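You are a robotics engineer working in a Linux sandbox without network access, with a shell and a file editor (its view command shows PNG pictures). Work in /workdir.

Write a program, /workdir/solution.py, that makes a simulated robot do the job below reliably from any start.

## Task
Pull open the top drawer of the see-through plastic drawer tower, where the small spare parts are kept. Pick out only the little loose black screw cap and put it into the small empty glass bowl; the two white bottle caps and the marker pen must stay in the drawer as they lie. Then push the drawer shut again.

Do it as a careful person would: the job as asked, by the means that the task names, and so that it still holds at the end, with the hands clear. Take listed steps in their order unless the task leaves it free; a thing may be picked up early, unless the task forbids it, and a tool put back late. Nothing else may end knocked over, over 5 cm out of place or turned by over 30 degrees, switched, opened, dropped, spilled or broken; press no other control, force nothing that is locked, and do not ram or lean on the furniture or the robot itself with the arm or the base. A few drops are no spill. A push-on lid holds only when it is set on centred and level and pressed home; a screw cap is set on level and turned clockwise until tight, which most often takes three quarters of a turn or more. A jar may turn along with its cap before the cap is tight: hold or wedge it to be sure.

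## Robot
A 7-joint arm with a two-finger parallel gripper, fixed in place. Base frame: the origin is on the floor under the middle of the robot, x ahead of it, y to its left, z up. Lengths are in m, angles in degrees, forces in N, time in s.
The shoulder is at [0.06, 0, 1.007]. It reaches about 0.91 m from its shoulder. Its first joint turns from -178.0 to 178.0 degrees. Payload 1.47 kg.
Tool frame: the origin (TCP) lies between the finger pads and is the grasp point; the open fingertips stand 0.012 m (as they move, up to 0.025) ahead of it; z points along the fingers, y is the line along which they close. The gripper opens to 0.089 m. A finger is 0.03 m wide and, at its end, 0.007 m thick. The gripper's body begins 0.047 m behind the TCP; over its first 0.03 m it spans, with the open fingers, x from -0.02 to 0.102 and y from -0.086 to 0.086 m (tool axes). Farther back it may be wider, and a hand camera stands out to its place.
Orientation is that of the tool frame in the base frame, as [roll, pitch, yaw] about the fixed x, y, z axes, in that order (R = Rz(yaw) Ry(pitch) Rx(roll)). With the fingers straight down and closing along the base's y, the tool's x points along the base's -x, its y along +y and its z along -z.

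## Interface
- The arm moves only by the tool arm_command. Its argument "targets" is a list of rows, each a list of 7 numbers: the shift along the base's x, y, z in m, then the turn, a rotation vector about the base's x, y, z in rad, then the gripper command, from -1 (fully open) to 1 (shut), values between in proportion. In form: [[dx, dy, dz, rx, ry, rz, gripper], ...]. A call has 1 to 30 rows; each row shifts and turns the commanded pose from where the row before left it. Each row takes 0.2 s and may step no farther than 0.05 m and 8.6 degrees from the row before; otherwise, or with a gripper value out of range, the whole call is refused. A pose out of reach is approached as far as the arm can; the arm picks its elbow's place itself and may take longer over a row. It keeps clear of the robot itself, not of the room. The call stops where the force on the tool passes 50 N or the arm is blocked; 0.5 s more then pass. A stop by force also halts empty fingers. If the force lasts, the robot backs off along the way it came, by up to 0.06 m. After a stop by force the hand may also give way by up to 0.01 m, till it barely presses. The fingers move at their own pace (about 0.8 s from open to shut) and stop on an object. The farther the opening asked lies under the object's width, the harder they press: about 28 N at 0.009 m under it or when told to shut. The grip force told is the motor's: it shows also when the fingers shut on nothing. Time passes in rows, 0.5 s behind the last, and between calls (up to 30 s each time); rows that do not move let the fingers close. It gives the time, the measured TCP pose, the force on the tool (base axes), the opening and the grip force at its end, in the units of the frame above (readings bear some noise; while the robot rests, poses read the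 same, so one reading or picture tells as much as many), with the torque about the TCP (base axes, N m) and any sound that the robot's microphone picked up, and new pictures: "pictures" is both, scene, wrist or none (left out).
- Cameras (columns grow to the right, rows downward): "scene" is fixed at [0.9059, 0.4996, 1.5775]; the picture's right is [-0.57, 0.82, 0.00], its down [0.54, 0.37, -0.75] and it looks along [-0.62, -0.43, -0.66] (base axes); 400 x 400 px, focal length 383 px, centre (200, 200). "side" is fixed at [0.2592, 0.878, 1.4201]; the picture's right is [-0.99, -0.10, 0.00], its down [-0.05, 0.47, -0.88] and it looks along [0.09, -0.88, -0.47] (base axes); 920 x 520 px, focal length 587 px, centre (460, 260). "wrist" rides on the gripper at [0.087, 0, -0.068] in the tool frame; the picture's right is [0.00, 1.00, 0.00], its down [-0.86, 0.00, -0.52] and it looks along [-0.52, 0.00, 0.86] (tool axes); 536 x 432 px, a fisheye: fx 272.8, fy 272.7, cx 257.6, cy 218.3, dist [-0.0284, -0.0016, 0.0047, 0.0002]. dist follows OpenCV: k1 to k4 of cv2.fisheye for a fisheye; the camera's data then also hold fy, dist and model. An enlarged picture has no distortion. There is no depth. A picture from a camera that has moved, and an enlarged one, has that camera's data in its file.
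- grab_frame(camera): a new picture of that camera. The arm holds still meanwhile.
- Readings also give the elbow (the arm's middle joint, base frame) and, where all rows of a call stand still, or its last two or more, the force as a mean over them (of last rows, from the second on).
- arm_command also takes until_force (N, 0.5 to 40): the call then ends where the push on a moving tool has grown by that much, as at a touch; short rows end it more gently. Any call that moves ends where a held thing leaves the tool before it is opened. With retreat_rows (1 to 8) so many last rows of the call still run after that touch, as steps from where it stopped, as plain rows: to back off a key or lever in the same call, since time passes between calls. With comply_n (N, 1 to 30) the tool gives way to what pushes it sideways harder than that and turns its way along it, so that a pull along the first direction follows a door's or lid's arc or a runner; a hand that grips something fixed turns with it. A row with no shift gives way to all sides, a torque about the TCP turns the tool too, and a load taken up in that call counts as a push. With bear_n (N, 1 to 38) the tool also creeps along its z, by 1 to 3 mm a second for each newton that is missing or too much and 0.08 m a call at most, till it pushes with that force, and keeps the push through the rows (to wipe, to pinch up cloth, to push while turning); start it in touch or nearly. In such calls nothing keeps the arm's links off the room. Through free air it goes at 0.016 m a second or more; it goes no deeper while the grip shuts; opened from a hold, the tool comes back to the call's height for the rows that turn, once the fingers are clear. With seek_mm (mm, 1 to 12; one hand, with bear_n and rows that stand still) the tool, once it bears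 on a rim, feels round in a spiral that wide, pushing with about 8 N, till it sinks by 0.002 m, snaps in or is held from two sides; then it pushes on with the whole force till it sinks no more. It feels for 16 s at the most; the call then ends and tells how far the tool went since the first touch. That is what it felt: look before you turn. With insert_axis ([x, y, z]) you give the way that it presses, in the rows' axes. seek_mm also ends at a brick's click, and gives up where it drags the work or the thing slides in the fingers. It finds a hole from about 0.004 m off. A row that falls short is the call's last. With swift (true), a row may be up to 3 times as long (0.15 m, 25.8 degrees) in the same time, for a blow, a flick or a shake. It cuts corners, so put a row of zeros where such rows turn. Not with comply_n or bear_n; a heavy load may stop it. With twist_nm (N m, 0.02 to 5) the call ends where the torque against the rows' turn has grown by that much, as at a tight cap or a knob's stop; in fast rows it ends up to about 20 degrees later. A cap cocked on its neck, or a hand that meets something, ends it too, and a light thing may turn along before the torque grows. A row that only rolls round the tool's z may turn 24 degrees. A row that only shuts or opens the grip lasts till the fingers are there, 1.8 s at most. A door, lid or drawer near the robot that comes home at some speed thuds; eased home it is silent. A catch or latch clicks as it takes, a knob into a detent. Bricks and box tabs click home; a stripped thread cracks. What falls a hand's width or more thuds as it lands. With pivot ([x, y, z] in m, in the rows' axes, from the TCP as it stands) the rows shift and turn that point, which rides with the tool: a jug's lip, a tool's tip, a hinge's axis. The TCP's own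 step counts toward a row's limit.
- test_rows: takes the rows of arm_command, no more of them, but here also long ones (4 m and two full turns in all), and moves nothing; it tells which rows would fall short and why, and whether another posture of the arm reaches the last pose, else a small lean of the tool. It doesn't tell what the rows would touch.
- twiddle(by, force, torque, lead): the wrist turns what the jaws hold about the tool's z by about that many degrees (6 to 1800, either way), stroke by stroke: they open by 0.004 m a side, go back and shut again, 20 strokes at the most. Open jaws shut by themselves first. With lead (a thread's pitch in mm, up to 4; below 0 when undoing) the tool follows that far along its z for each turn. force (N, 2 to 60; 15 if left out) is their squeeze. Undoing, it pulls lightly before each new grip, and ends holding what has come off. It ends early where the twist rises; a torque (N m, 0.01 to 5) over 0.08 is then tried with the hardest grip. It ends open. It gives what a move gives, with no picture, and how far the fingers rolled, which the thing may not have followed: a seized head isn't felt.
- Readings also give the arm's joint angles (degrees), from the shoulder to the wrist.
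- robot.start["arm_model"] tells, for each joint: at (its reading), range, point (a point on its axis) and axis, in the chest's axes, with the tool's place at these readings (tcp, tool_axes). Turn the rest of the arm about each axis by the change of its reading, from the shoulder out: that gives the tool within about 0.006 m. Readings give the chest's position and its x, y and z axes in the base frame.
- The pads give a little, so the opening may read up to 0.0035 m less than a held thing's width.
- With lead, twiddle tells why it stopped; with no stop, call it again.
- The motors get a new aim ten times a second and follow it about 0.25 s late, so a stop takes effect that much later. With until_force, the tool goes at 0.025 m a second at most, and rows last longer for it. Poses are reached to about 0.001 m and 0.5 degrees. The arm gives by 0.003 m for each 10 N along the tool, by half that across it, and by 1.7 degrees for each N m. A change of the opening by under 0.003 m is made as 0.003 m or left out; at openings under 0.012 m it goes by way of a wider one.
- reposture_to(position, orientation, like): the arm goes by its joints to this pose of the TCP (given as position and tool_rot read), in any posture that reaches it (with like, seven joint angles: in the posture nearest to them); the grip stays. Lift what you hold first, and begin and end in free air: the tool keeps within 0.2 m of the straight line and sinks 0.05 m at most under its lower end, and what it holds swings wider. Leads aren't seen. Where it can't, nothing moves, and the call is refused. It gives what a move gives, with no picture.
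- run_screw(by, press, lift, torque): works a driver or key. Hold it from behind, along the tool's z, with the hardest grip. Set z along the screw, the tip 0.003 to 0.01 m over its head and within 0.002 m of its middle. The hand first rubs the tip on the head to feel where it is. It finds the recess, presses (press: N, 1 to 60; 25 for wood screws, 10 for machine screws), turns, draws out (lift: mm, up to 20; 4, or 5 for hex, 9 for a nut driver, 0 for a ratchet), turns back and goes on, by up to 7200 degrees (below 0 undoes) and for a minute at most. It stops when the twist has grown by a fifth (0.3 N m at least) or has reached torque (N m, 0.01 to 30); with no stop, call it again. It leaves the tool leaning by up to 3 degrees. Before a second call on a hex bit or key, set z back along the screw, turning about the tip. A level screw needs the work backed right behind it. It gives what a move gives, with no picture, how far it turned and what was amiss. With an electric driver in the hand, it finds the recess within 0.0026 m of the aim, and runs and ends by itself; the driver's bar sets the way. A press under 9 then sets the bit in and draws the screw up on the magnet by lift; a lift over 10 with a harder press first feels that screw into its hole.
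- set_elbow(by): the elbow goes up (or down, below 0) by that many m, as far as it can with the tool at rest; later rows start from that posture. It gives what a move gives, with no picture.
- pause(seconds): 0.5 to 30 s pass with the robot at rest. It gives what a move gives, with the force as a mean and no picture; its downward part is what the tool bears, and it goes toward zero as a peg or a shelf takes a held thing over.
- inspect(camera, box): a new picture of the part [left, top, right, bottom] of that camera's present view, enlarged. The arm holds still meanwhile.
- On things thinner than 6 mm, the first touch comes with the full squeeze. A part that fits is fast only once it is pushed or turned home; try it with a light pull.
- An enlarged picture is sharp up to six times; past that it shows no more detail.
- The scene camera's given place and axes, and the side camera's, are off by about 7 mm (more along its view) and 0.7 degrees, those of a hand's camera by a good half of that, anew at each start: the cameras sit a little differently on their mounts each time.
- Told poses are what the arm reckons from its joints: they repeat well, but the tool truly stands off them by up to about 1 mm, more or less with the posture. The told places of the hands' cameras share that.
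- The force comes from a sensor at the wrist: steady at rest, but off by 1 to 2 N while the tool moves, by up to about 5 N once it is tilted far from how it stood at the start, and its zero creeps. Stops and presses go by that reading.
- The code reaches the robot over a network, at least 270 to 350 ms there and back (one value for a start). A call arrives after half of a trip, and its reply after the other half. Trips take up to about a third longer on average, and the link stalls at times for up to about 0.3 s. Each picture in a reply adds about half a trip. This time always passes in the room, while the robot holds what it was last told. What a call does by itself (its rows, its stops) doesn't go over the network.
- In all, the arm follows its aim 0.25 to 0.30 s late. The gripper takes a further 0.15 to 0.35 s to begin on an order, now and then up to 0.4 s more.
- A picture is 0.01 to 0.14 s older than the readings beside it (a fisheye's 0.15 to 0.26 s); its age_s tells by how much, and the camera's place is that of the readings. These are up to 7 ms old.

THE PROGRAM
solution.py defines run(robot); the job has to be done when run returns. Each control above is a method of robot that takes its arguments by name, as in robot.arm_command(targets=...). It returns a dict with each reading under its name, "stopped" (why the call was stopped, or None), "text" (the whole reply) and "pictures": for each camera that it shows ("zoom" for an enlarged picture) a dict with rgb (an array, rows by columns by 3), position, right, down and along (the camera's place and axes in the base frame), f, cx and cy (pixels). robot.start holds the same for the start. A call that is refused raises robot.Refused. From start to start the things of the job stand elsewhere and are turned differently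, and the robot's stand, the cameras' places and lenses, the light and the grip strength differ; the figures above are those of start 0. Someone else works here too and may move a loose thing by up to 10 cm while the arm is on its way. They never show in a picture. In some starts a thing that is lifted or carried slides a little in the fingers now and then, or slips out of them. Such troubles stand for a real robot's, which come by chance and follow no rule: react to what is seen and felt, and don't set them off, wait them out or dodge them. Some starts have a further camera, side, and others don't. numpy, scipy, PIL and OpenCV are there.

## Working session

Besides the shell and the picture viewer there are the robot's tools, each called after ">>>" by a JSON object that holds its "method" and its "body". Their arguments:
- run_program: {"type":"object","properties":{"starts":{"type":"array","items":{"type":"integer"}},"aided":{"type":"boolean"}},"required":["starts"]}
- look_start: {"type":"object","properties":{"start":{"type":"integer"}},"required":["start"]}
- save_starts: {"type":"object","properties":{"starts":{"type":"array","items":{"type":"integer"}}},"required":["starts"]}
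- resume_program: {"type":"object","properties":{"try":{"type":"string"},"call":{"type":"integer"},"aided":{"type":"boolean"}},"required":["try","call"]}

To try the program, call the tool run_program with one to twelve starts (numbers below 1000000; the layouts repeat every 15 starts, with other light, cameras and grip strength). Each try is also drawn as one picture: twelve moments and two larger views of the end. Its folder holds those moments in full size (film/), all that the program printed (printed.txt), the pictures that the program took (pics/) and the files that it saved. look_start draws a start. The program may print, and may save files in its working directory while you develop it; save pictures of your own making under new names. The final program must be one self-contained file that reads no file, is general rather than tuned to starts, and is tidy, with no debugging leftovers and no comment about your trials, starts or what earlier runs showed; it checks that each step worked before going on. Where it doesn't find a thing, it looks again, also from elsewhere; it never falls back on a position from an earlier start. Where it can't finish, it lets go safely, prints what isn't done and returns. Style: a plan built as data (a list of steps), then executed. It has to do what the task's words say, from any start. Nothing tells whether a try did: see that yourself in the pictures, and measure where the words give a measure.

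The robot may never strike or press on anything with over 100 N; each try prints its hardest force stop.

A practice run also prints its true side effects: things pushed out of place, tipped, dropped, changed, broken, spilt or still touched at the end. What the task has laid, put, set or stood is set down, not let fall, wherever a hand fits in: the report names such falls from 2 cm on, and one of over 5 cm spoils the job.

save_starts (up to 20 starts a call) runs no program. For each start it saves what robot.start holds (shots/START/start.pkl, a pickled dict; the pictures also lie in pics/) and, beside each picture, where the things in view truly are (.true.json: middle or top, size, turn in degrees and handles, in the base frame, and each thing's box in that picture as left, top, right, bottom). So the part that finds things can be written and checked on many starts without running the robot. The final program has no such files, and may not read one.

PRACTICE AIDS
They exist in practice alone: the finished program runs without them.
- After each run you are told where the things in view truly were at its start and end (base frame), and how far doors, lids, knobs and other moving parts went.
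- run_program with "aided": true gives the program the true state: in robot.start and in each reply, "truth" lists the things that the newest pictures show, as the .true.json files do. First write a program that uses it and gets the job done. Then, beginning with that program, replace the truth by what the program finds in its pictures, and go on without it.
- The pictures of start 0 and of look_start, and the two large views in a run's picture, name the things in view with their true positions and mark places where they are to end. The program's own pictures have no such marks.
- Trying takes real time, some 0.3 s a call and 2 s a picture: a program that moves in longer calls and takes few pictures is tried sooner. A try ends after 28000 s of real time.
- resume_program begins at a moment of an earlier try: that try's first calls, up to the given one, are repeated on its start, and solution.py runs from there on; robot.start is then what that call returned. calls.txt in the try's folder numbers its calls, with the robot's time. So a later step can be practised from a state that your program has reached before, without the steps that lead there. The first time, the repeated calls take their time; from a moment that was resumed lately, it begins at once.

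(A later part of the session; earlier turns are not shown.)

View /tmp/m0.png

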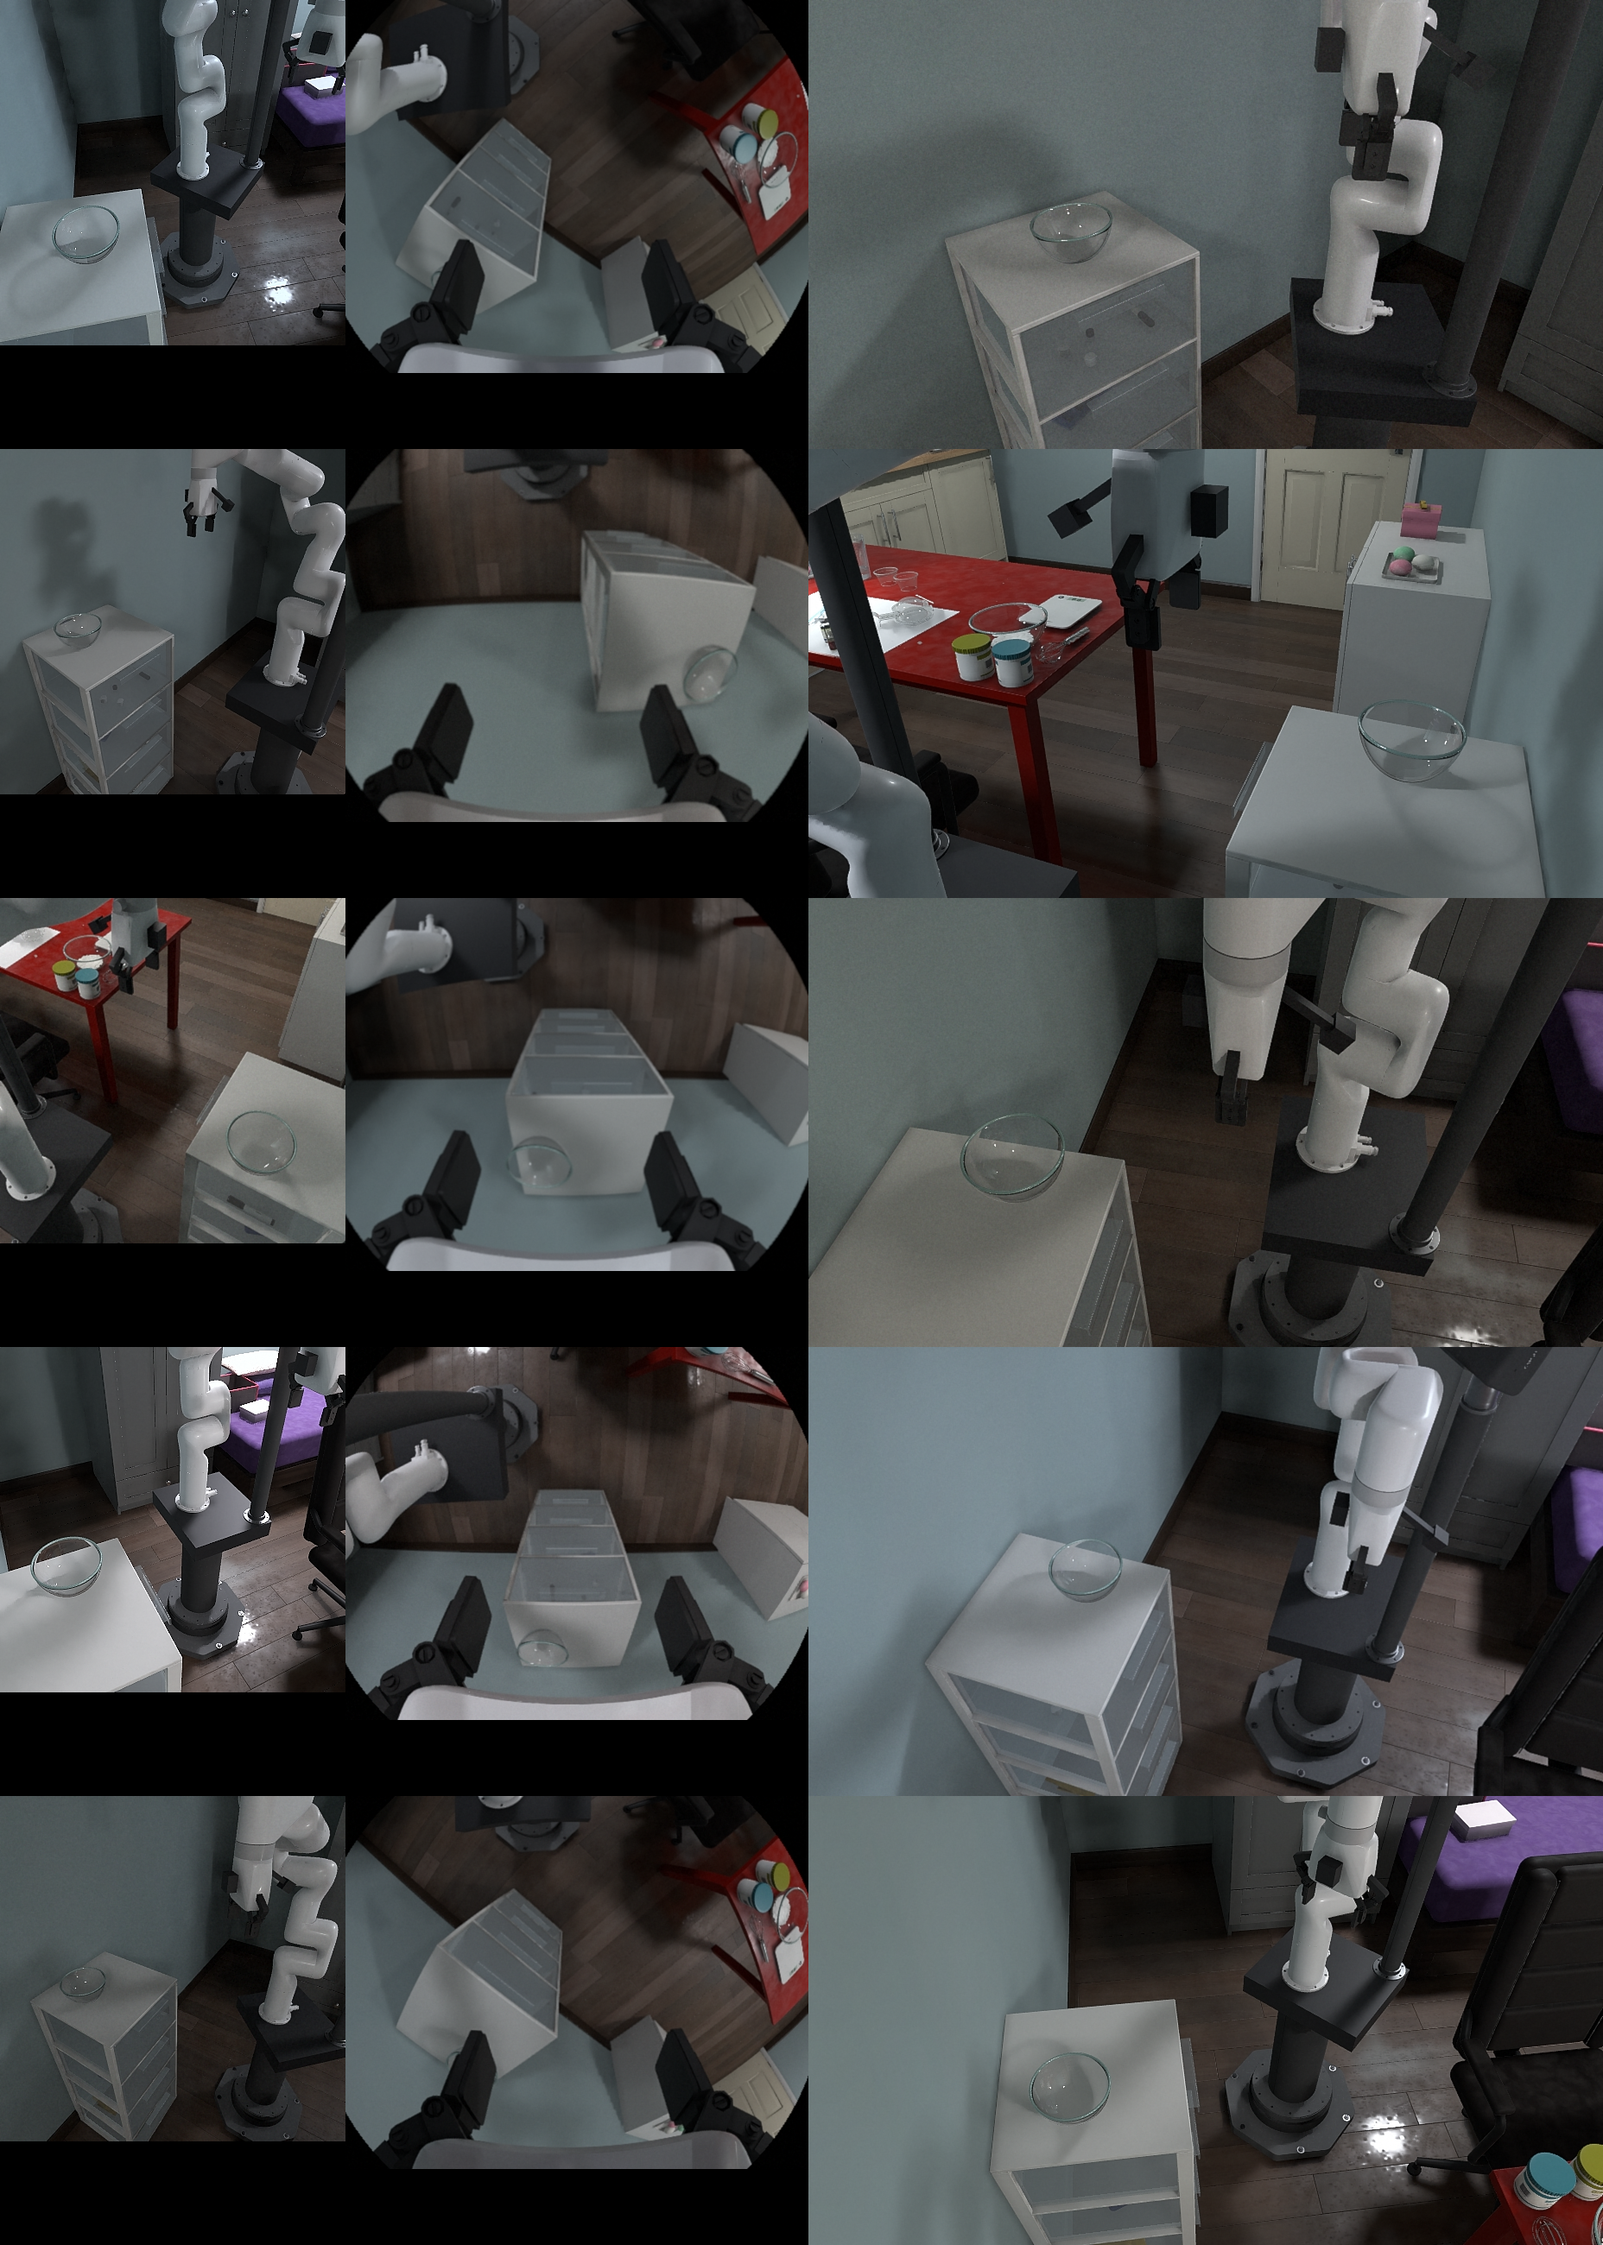

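View /tmp/m1.png

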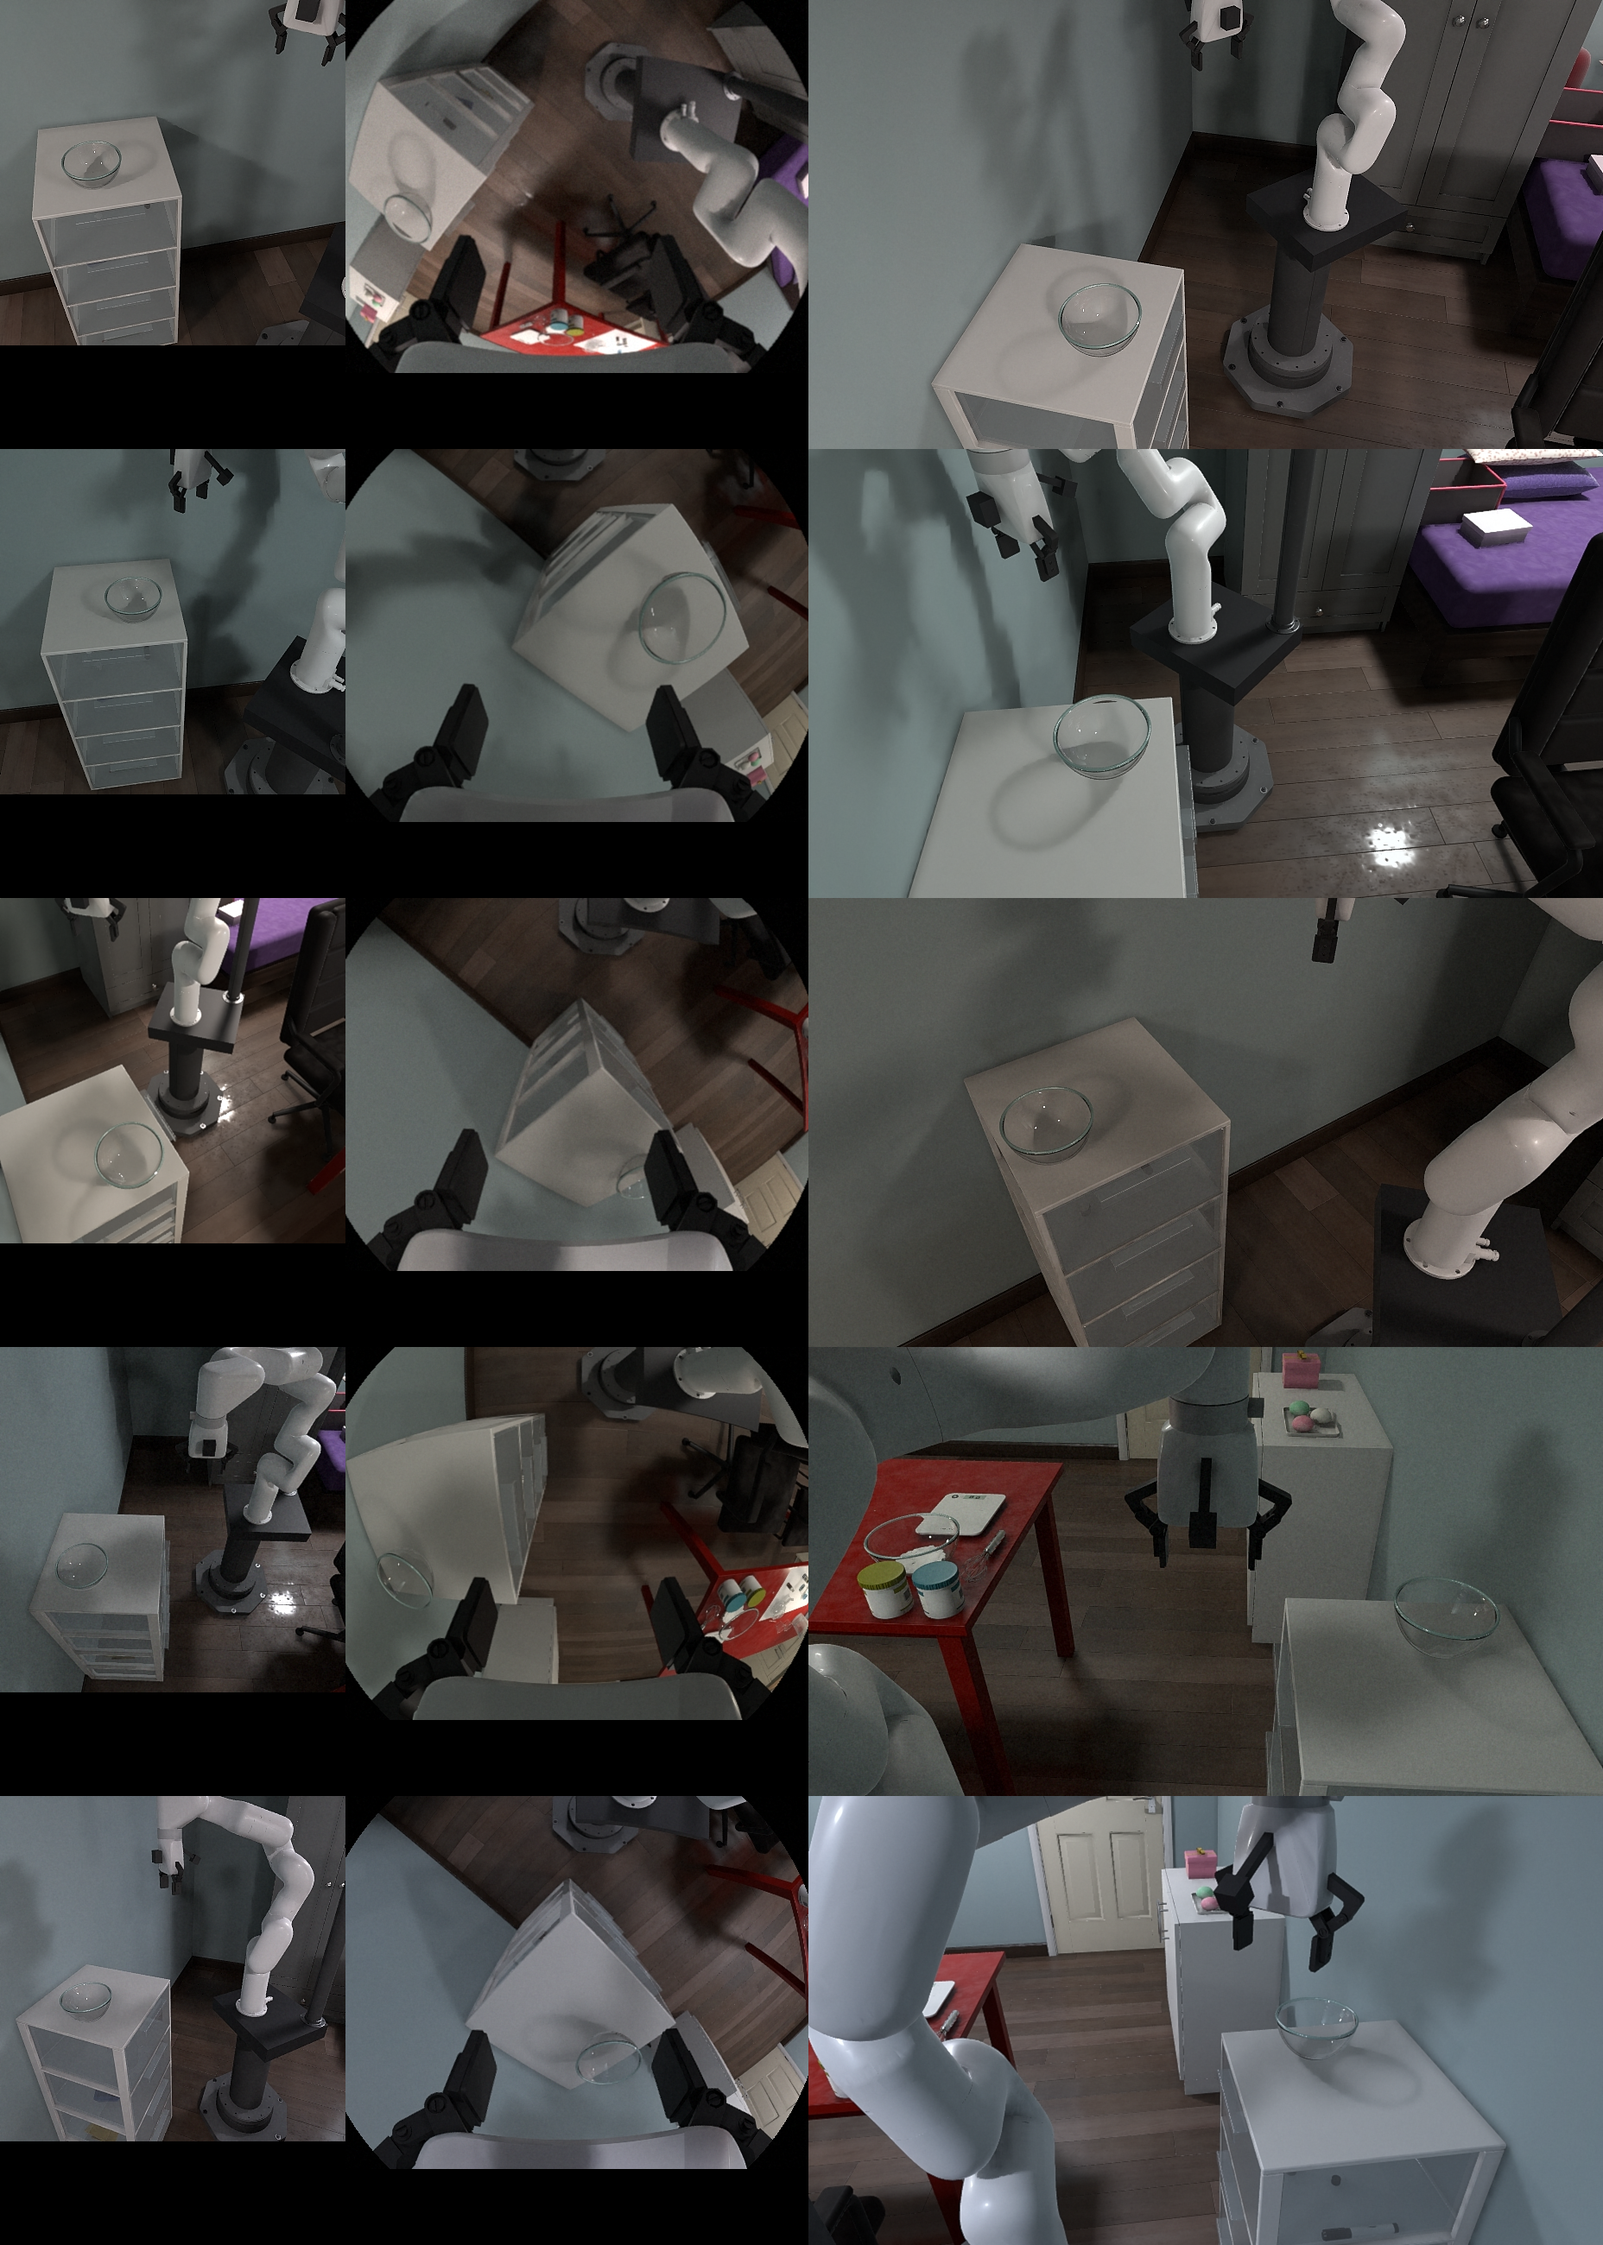

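View /tmp/m2.png

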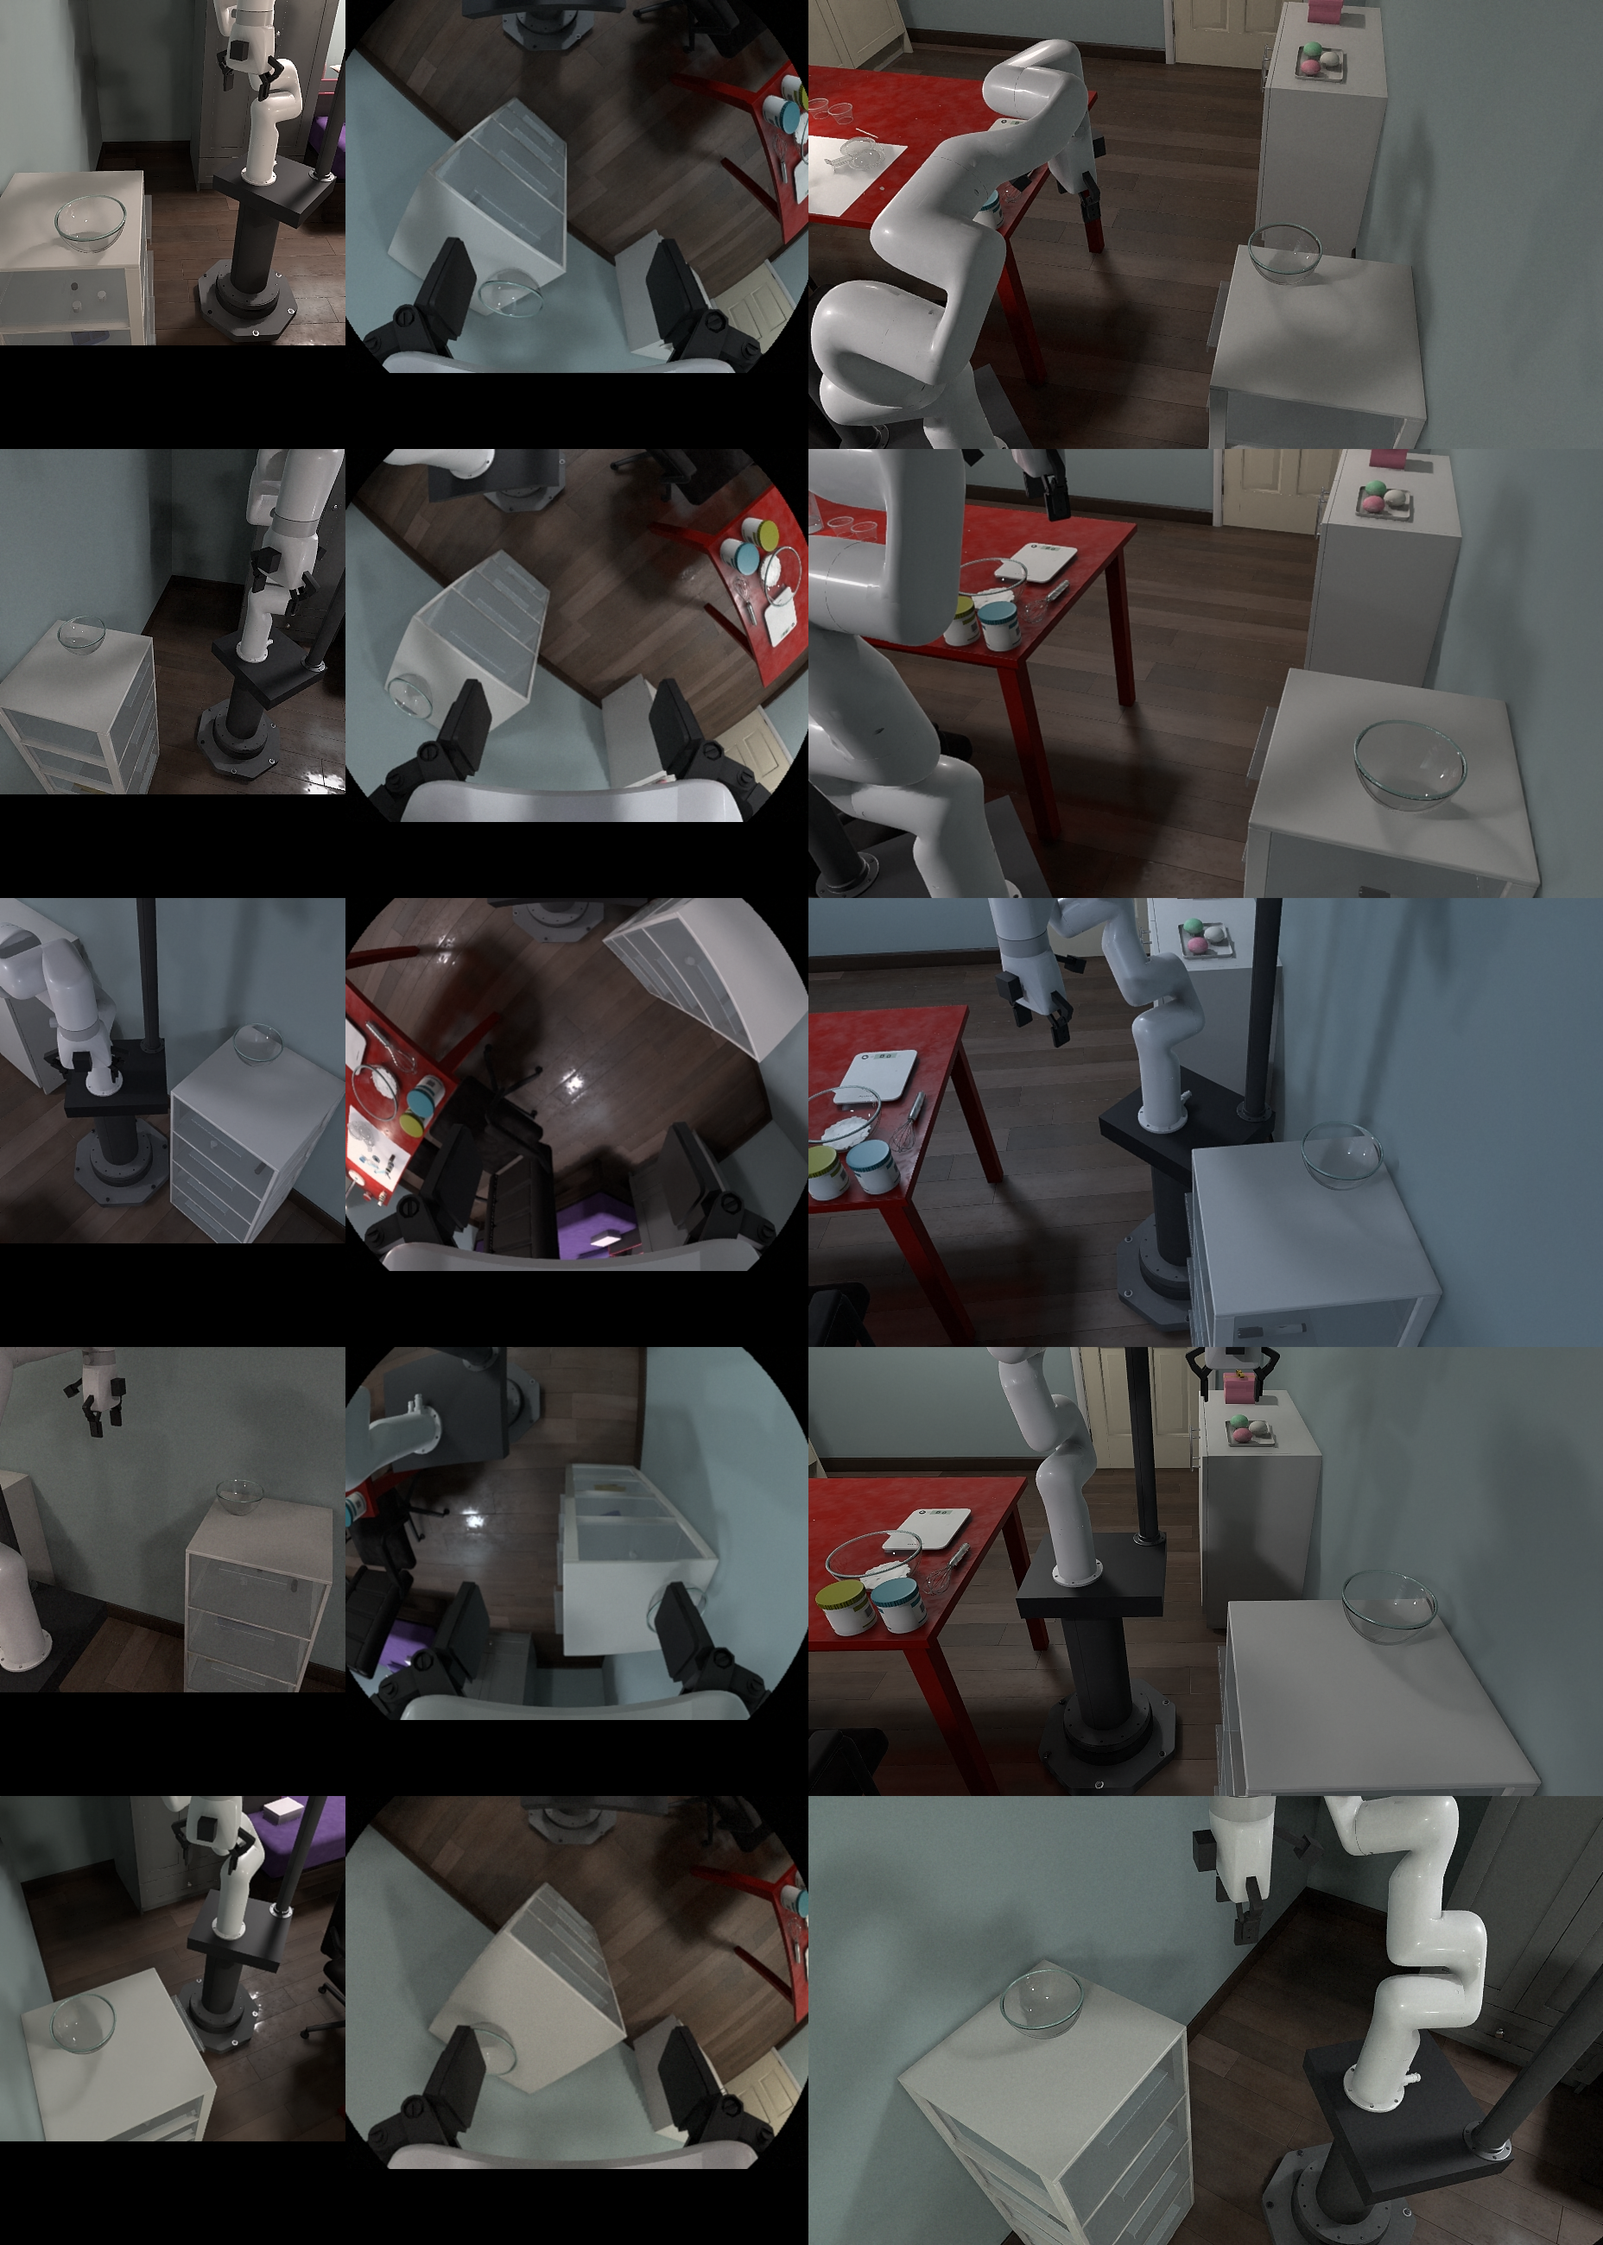

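```bash
mkdir -p /workdir/dev && cd /workdir && cat > dev/base.py <<'EOF'
import numpy as np, cv2, pickle
from scipy.spatial.transform import Rotation as Rot
UP=np.array([0,0,1.0])
def unit(v):
    v=np.asarray(v,float); return v/np.linalg.norm(v)
def frame(z,x):
    z=unit(z); x=unit(np.asarray(x,float)-np.dot(x,z)*z); return np.column_stack([x,np.cross(z,x),z])
class Arm:
    def __init__(s,robot):
        s.r=robot; s.last=robot.start; s.grip=-1.0; s.n=0
    @property
    def p(s): return np.array(s.last['position'])
    @property
    def R(s): return Rot.from_euler('xyz',s.last['tool_rot'],degrees=True).as_matrix()
    def rows(s,p,R,step=0.04,grip=None):
        g=s.grip if grip is None else grip
        d=np.asarray(p)-s.p; w=Rot.from_matrix(R@s.R.T).as_rotvec()
        n=max(1,int(np.ceil(max(np.linalg.norm(d)/step,np.linalg.norm(w)/0.13))))
        return [[*(d/n),*(w/n),g] for _ in range(n)]
    def go(s,p,R=None,step=0.04,grip=None,**k):
        R=s.R if R is None else R
        if grip is not None: s.grip=grip
        rows=s.rows(p,R,step)
        for i in range(0,len(rows),30):
            s.last=s.r.arm_command(targets=[list(map(float,r)) for r in rows[i:i+30]],**k)
            if s.last['stopped']: break
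        l=s.last
        print('go',np.round(p,3),'->',l['position'],l['tool_rot'],'F',l['ft_force'],'w',l['width'],l['finger_force'],'q',l['joint angles'],l['stopped'])
        return l
    def snap(s,name,cam='wrist',box=None):
        l=s.r.grab_frame(camera=cam) if box is None else s.r.inspect(camera=cam,box=box)
        pic=list(l['pictures'].values())[0]
        pickle.dump(dict(pic=pic,p=s.p,R=s.R,truth=l.get('truth')),open(name+'.pkl','wb'))
        return l
def thing(l,name):
    t=l['truth']
    t=t['things'] if isinstance(t,dict) and 'things' in t else t
    if isinstance(t,dict): t=[x for v in t.values() for x in (v['things'] if isinstance(v,dict) else v)]
    for x in t:
        if name in x['name']: return x
EOF
cat dev/base.py > solution.py; cat >> solution.py <<'EOF'
def run(robot):
    print(robot.start['truth'])
    a=Arm(robot)
    d=thing(robot.start,'drawer'); h=np.array(d['handles'][0]); n=unit(d['axis']); t=np.cross(UP,n)
    R=frame(-UP,n)
    a.go(h+n*0.10+UP*0.25,R)
    print(a.last['text'])
    a.snap('a')
    a.go(h+n*0.08+UP*0.03,R); a.snap('b')
    l=a.snap('bz',box=[130,150,400,370]); print(l['text']); print({k:v for k,v in l['pictures']['zoom'].items() if k!='rgb'})
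    R2=frame(-UP-n,UP)
    a.go(h+n*0.12+UP*0.03,R2); a.snap('c')
    R3=frame(-n,UP)
    print(robot.test_rows(targets=[list(map(float,r)) for r in a.rows(h+n*0.10-UP*0.09,R3)])['text'])
    a.go(h+n*0.10-UP*0.09,R3); a.snap('d')
    a.snap('dz',box=[130,20,400,240])
    a.go(h+n*0.12+UP*0.05,R2)
    R4=frame(-UP*0.9+t,UP)
    a.go(h+n*0.07-t*0.16+UP*0.0,frame(-UP+0.4*t-0.3*n,-t+0.3*n)); a.snap('e')
    a.snap('ez',box=[130,50,400,270])
    a.snap('s',cam='side',box=[290,310,440,400])
EOF
```

```text
(no output)
```

>>> {"method": "run_program", "body": {"starts": [0], "aided": true}}

```text
start 0: the program ran to its end; ended at 25 s after 16 calls; force stops 0; side effects: none; picture: runs/002_start0/film.png
truly, at the start (base frame, m): top drawer tower drawer middle [0.633, 0.004, 0.729], slid to 0.0 (shut 0.0, open 0.304); vial cap middle [0.608, 0.028, 0.672], turned 135.0 degrees; small glass bowl middle [0.609, 0.036, 0.92], turned -110.0 degrees
truly, at the end (base frame, m): top drawer tower drawer middle [0.633, 0.004, 0.729], slid to 0.0 (shut 0.0, open 0.304); vial cap middle [0.608, 0.028, 0.672], turned 135.0 degrees; small glass bowl middle [0.609, 0.036, 0.92], turned -110.0 degrees; red dye lid middle [0.58, 0.113, 0.682], turned to -0.0 degrees (shut 0.0, open 165.0); bottle cap middle [0.58, 0.113, 0.672], turned 135.0 degrees; yellow dye lid middle [0.644, 0.092, 0.682], turned to -0.0 degrees (shut 0.0, open 165.0); bottle cap middle [0.643, 0.092, 0.672], turned 135.0 degrees; marker pen middle [0.523, -0.057, 0.674], turned 135.0 degrees
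truly, parts that move: top drawer tower drawer slides from 0 (shut) to 304 (open) mm: 0 at the start, 0 to 0 on the way, 0 at the end; red dye lid turns from 0 (shut) to 165 (open) degrees: -0 at the start, -0 to -0 on the way, -0 at the end; yellow dye lid turns from 0 (shut) to 165 (open) degrees: -0 at the start, -0 to -0 on the way, -0 at the end; second drawer tower drawer slides from 0 (shut) to 304 (open) mm: 0 at the start, 0 to 0 on the way, 0 at the end
[{'name': 'top drawer tower drawer', 'centre': [0.633, 0.004, 0.729], 'handles': [[0.484, 0.152, 0.845]], 'moves': 'slides', 'axis': [-0.71, 0.71, 0.0], 'now': 0.0, 'shut_open': [0.0, 0.304]}, {'name': 'vial cap', 'centre': [0.608, 0.028, 0.672], 'size': [0.018, 0.018, 0.012], 'yaw': 135.0, 'tilt': 0, 'foot_top_z': [0.665, 0.678]}, {'name': 'small glass bowl', 'centre': [0.609, 0.036, 0.92], 'size': [0.156, 0.156, 0.079], 'yaw': -110.0, 'tilt': 0, 'foot_top_z': [0.88, 0.959]}]
go [0.413 0.223 1.095] -> [0.4133, 0.2221, 1.0955] [-180.0, 0.2, 135.2] F [0.3, 0.1, 0.1] w 0.0887 0.0 q [53.4, -12.4, -18.5, 108.3, -4.1, 83.5, -99.4] None
time_s: 2.6
position: [0.4133, 0.2221, 1.0955]
tool_rot: [-180.0, 0.2, 135.2]
ft_force: [0.3, 0.1, 0.1]
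wrist_torque: [-0.01, 0.04, -0.01]
width: 0.0887
finger_force: 0.0
joint angles: [53.4, -12.4, -18.5, 108.3, -4.1, 83.5, -99.4]
elbow: [0.0649, -0.021, 1.3041]
joints allow a turn about the tool's z of: [280.0, -80.0]
chest position: [0.0002, 0.0001, 1.007]
chest axes: [[1.0, 0.0, 0.0], [0.0, 1.0, 0.0], [0.0, 0.0, 1.0]]
go [0.427 0.209 0.875] -> [0.4273, 0.208, 0.8745] [-179.9, 0.1, 134.7] F [0.4, -0.5, -0.2] w 0.0887 0.1 q [50.0, -1.6, -20.4, 135.1, -0.9, 46.5, -104.4] None
1.56 times; it has an f, cx and cy of its own
{'position': array([0.3666, 0.2698, 0.9411]), 'right': array([0.7102, 0.704 , 0.0017]), 'down': array([ 0.601 , -0.6076,  0.5192]), 'along': array([ 0.3666, -0.3677, -0.8546]), 'f': 426.6, 'cx': 249.5, 'cy': 176.2, 'age_s': 0.167}
go [0.399 0.237 0.875] -> [0.3995, 0.2385, 0.8752] [-179.8, -45.4, -45.1] F [0.0, 0.0, 0.6] w 0.0887 0.1 q [24.8, 5.8, 31.5, 133.9, -53.7, 65.7, 135.8] None
every row is in reach
go [0.413 0.223 0.755] -> [0.4136, 0.2234, 0.7559] [2.5, -90.0, 132.4] F [0.0, -0.2, 0.3] w 0.0887 0.1 q [50.0, 54.6, 17.5, 113.1, -77.7, 107.0, 170.2] None
go [0.399 0.237 0.895] -> [0.3985, 0.236, 0.8941] [179.9, -44.9, -44.7] F [0.3, 0.1, 0.2] w 0.0887 0.1 q [25.0, 2.2, 30.9, 134.2, -50.8, 65.8, 131.9] None
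go [0.548 0.315 0.845] -> [0.5467, 0.3146, 0.8445] [169.2, 24.6, 57.2] F [-0.1, 0.1, 0.4] w 0.0887 0.0 q [21.5, 49.5, 30.5, 69.4, -37.5, 90.9, -4.6] None
```

```bash
cd /workdir; ls runs/002_start0 runs/002_start0/*/; cat > dev/mont.py <<'EOF'
import sys
from PIL import Image, ImageDraw
out=sys.argv[1]; cols=int(sys.argv[2]); fs=sys.argv[3:]
ims=[Image.open(f).convert('RGB') for f in fs]
w=max(i.width for i in ims); h=max(i.height for i in ims)
W=Image.new('RGB',(w*cols,h*((len(ims)+cols-1)//cols)))
for k,i in enumerate(ims):
    ImageDraw.Draw(i).text((3,3),'/'.join(fs[k].split('/')[-3:]),fill=(255,255,0))
    W.paste(i,(w*(k%cols),h*(k//cols)))
W.save(out)
EOF
python3 dev/mont.py /tmp/m.png 3 $(ls runs/002_start0/pics/*.png | grep -v 000_)
```

```text
runs/002_start0:
a.pkl
b.pkl
bz.pkl
c.pkl
calls.txt
d.pkl
dz.pkl
e.pkl
ez.pkl
film
film.png
pics
printed.txt
s.pkl
solution.py

runs/002_start0/film/:
00_0s.png
01_0s.png
02_5s.png
03_5s.png
04_12s.png
05_12s.png
06_19s.png
07_19s.png
08_24s.png
09_24s.png
10_25s.png
11_25s.png

runs/002_start0/pics/:
000_scene.json
000_scene.png
000_side.json
000_side.png
000_wrist.json
000_wrist.png
002_wrist.json
002_wrist.png
005_wrist.json
005_wrist.png
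006_zoom.json
006_zoom.png
009_wrist.json
009_wrist.png
012_wrist.json
012_wrist.png
013_zoom.json
013_zoom.png
017_wrist.json
017_wrist.png
018_zoom.json
018_zoom.png
020_zoom.json
020_zoom.png
```

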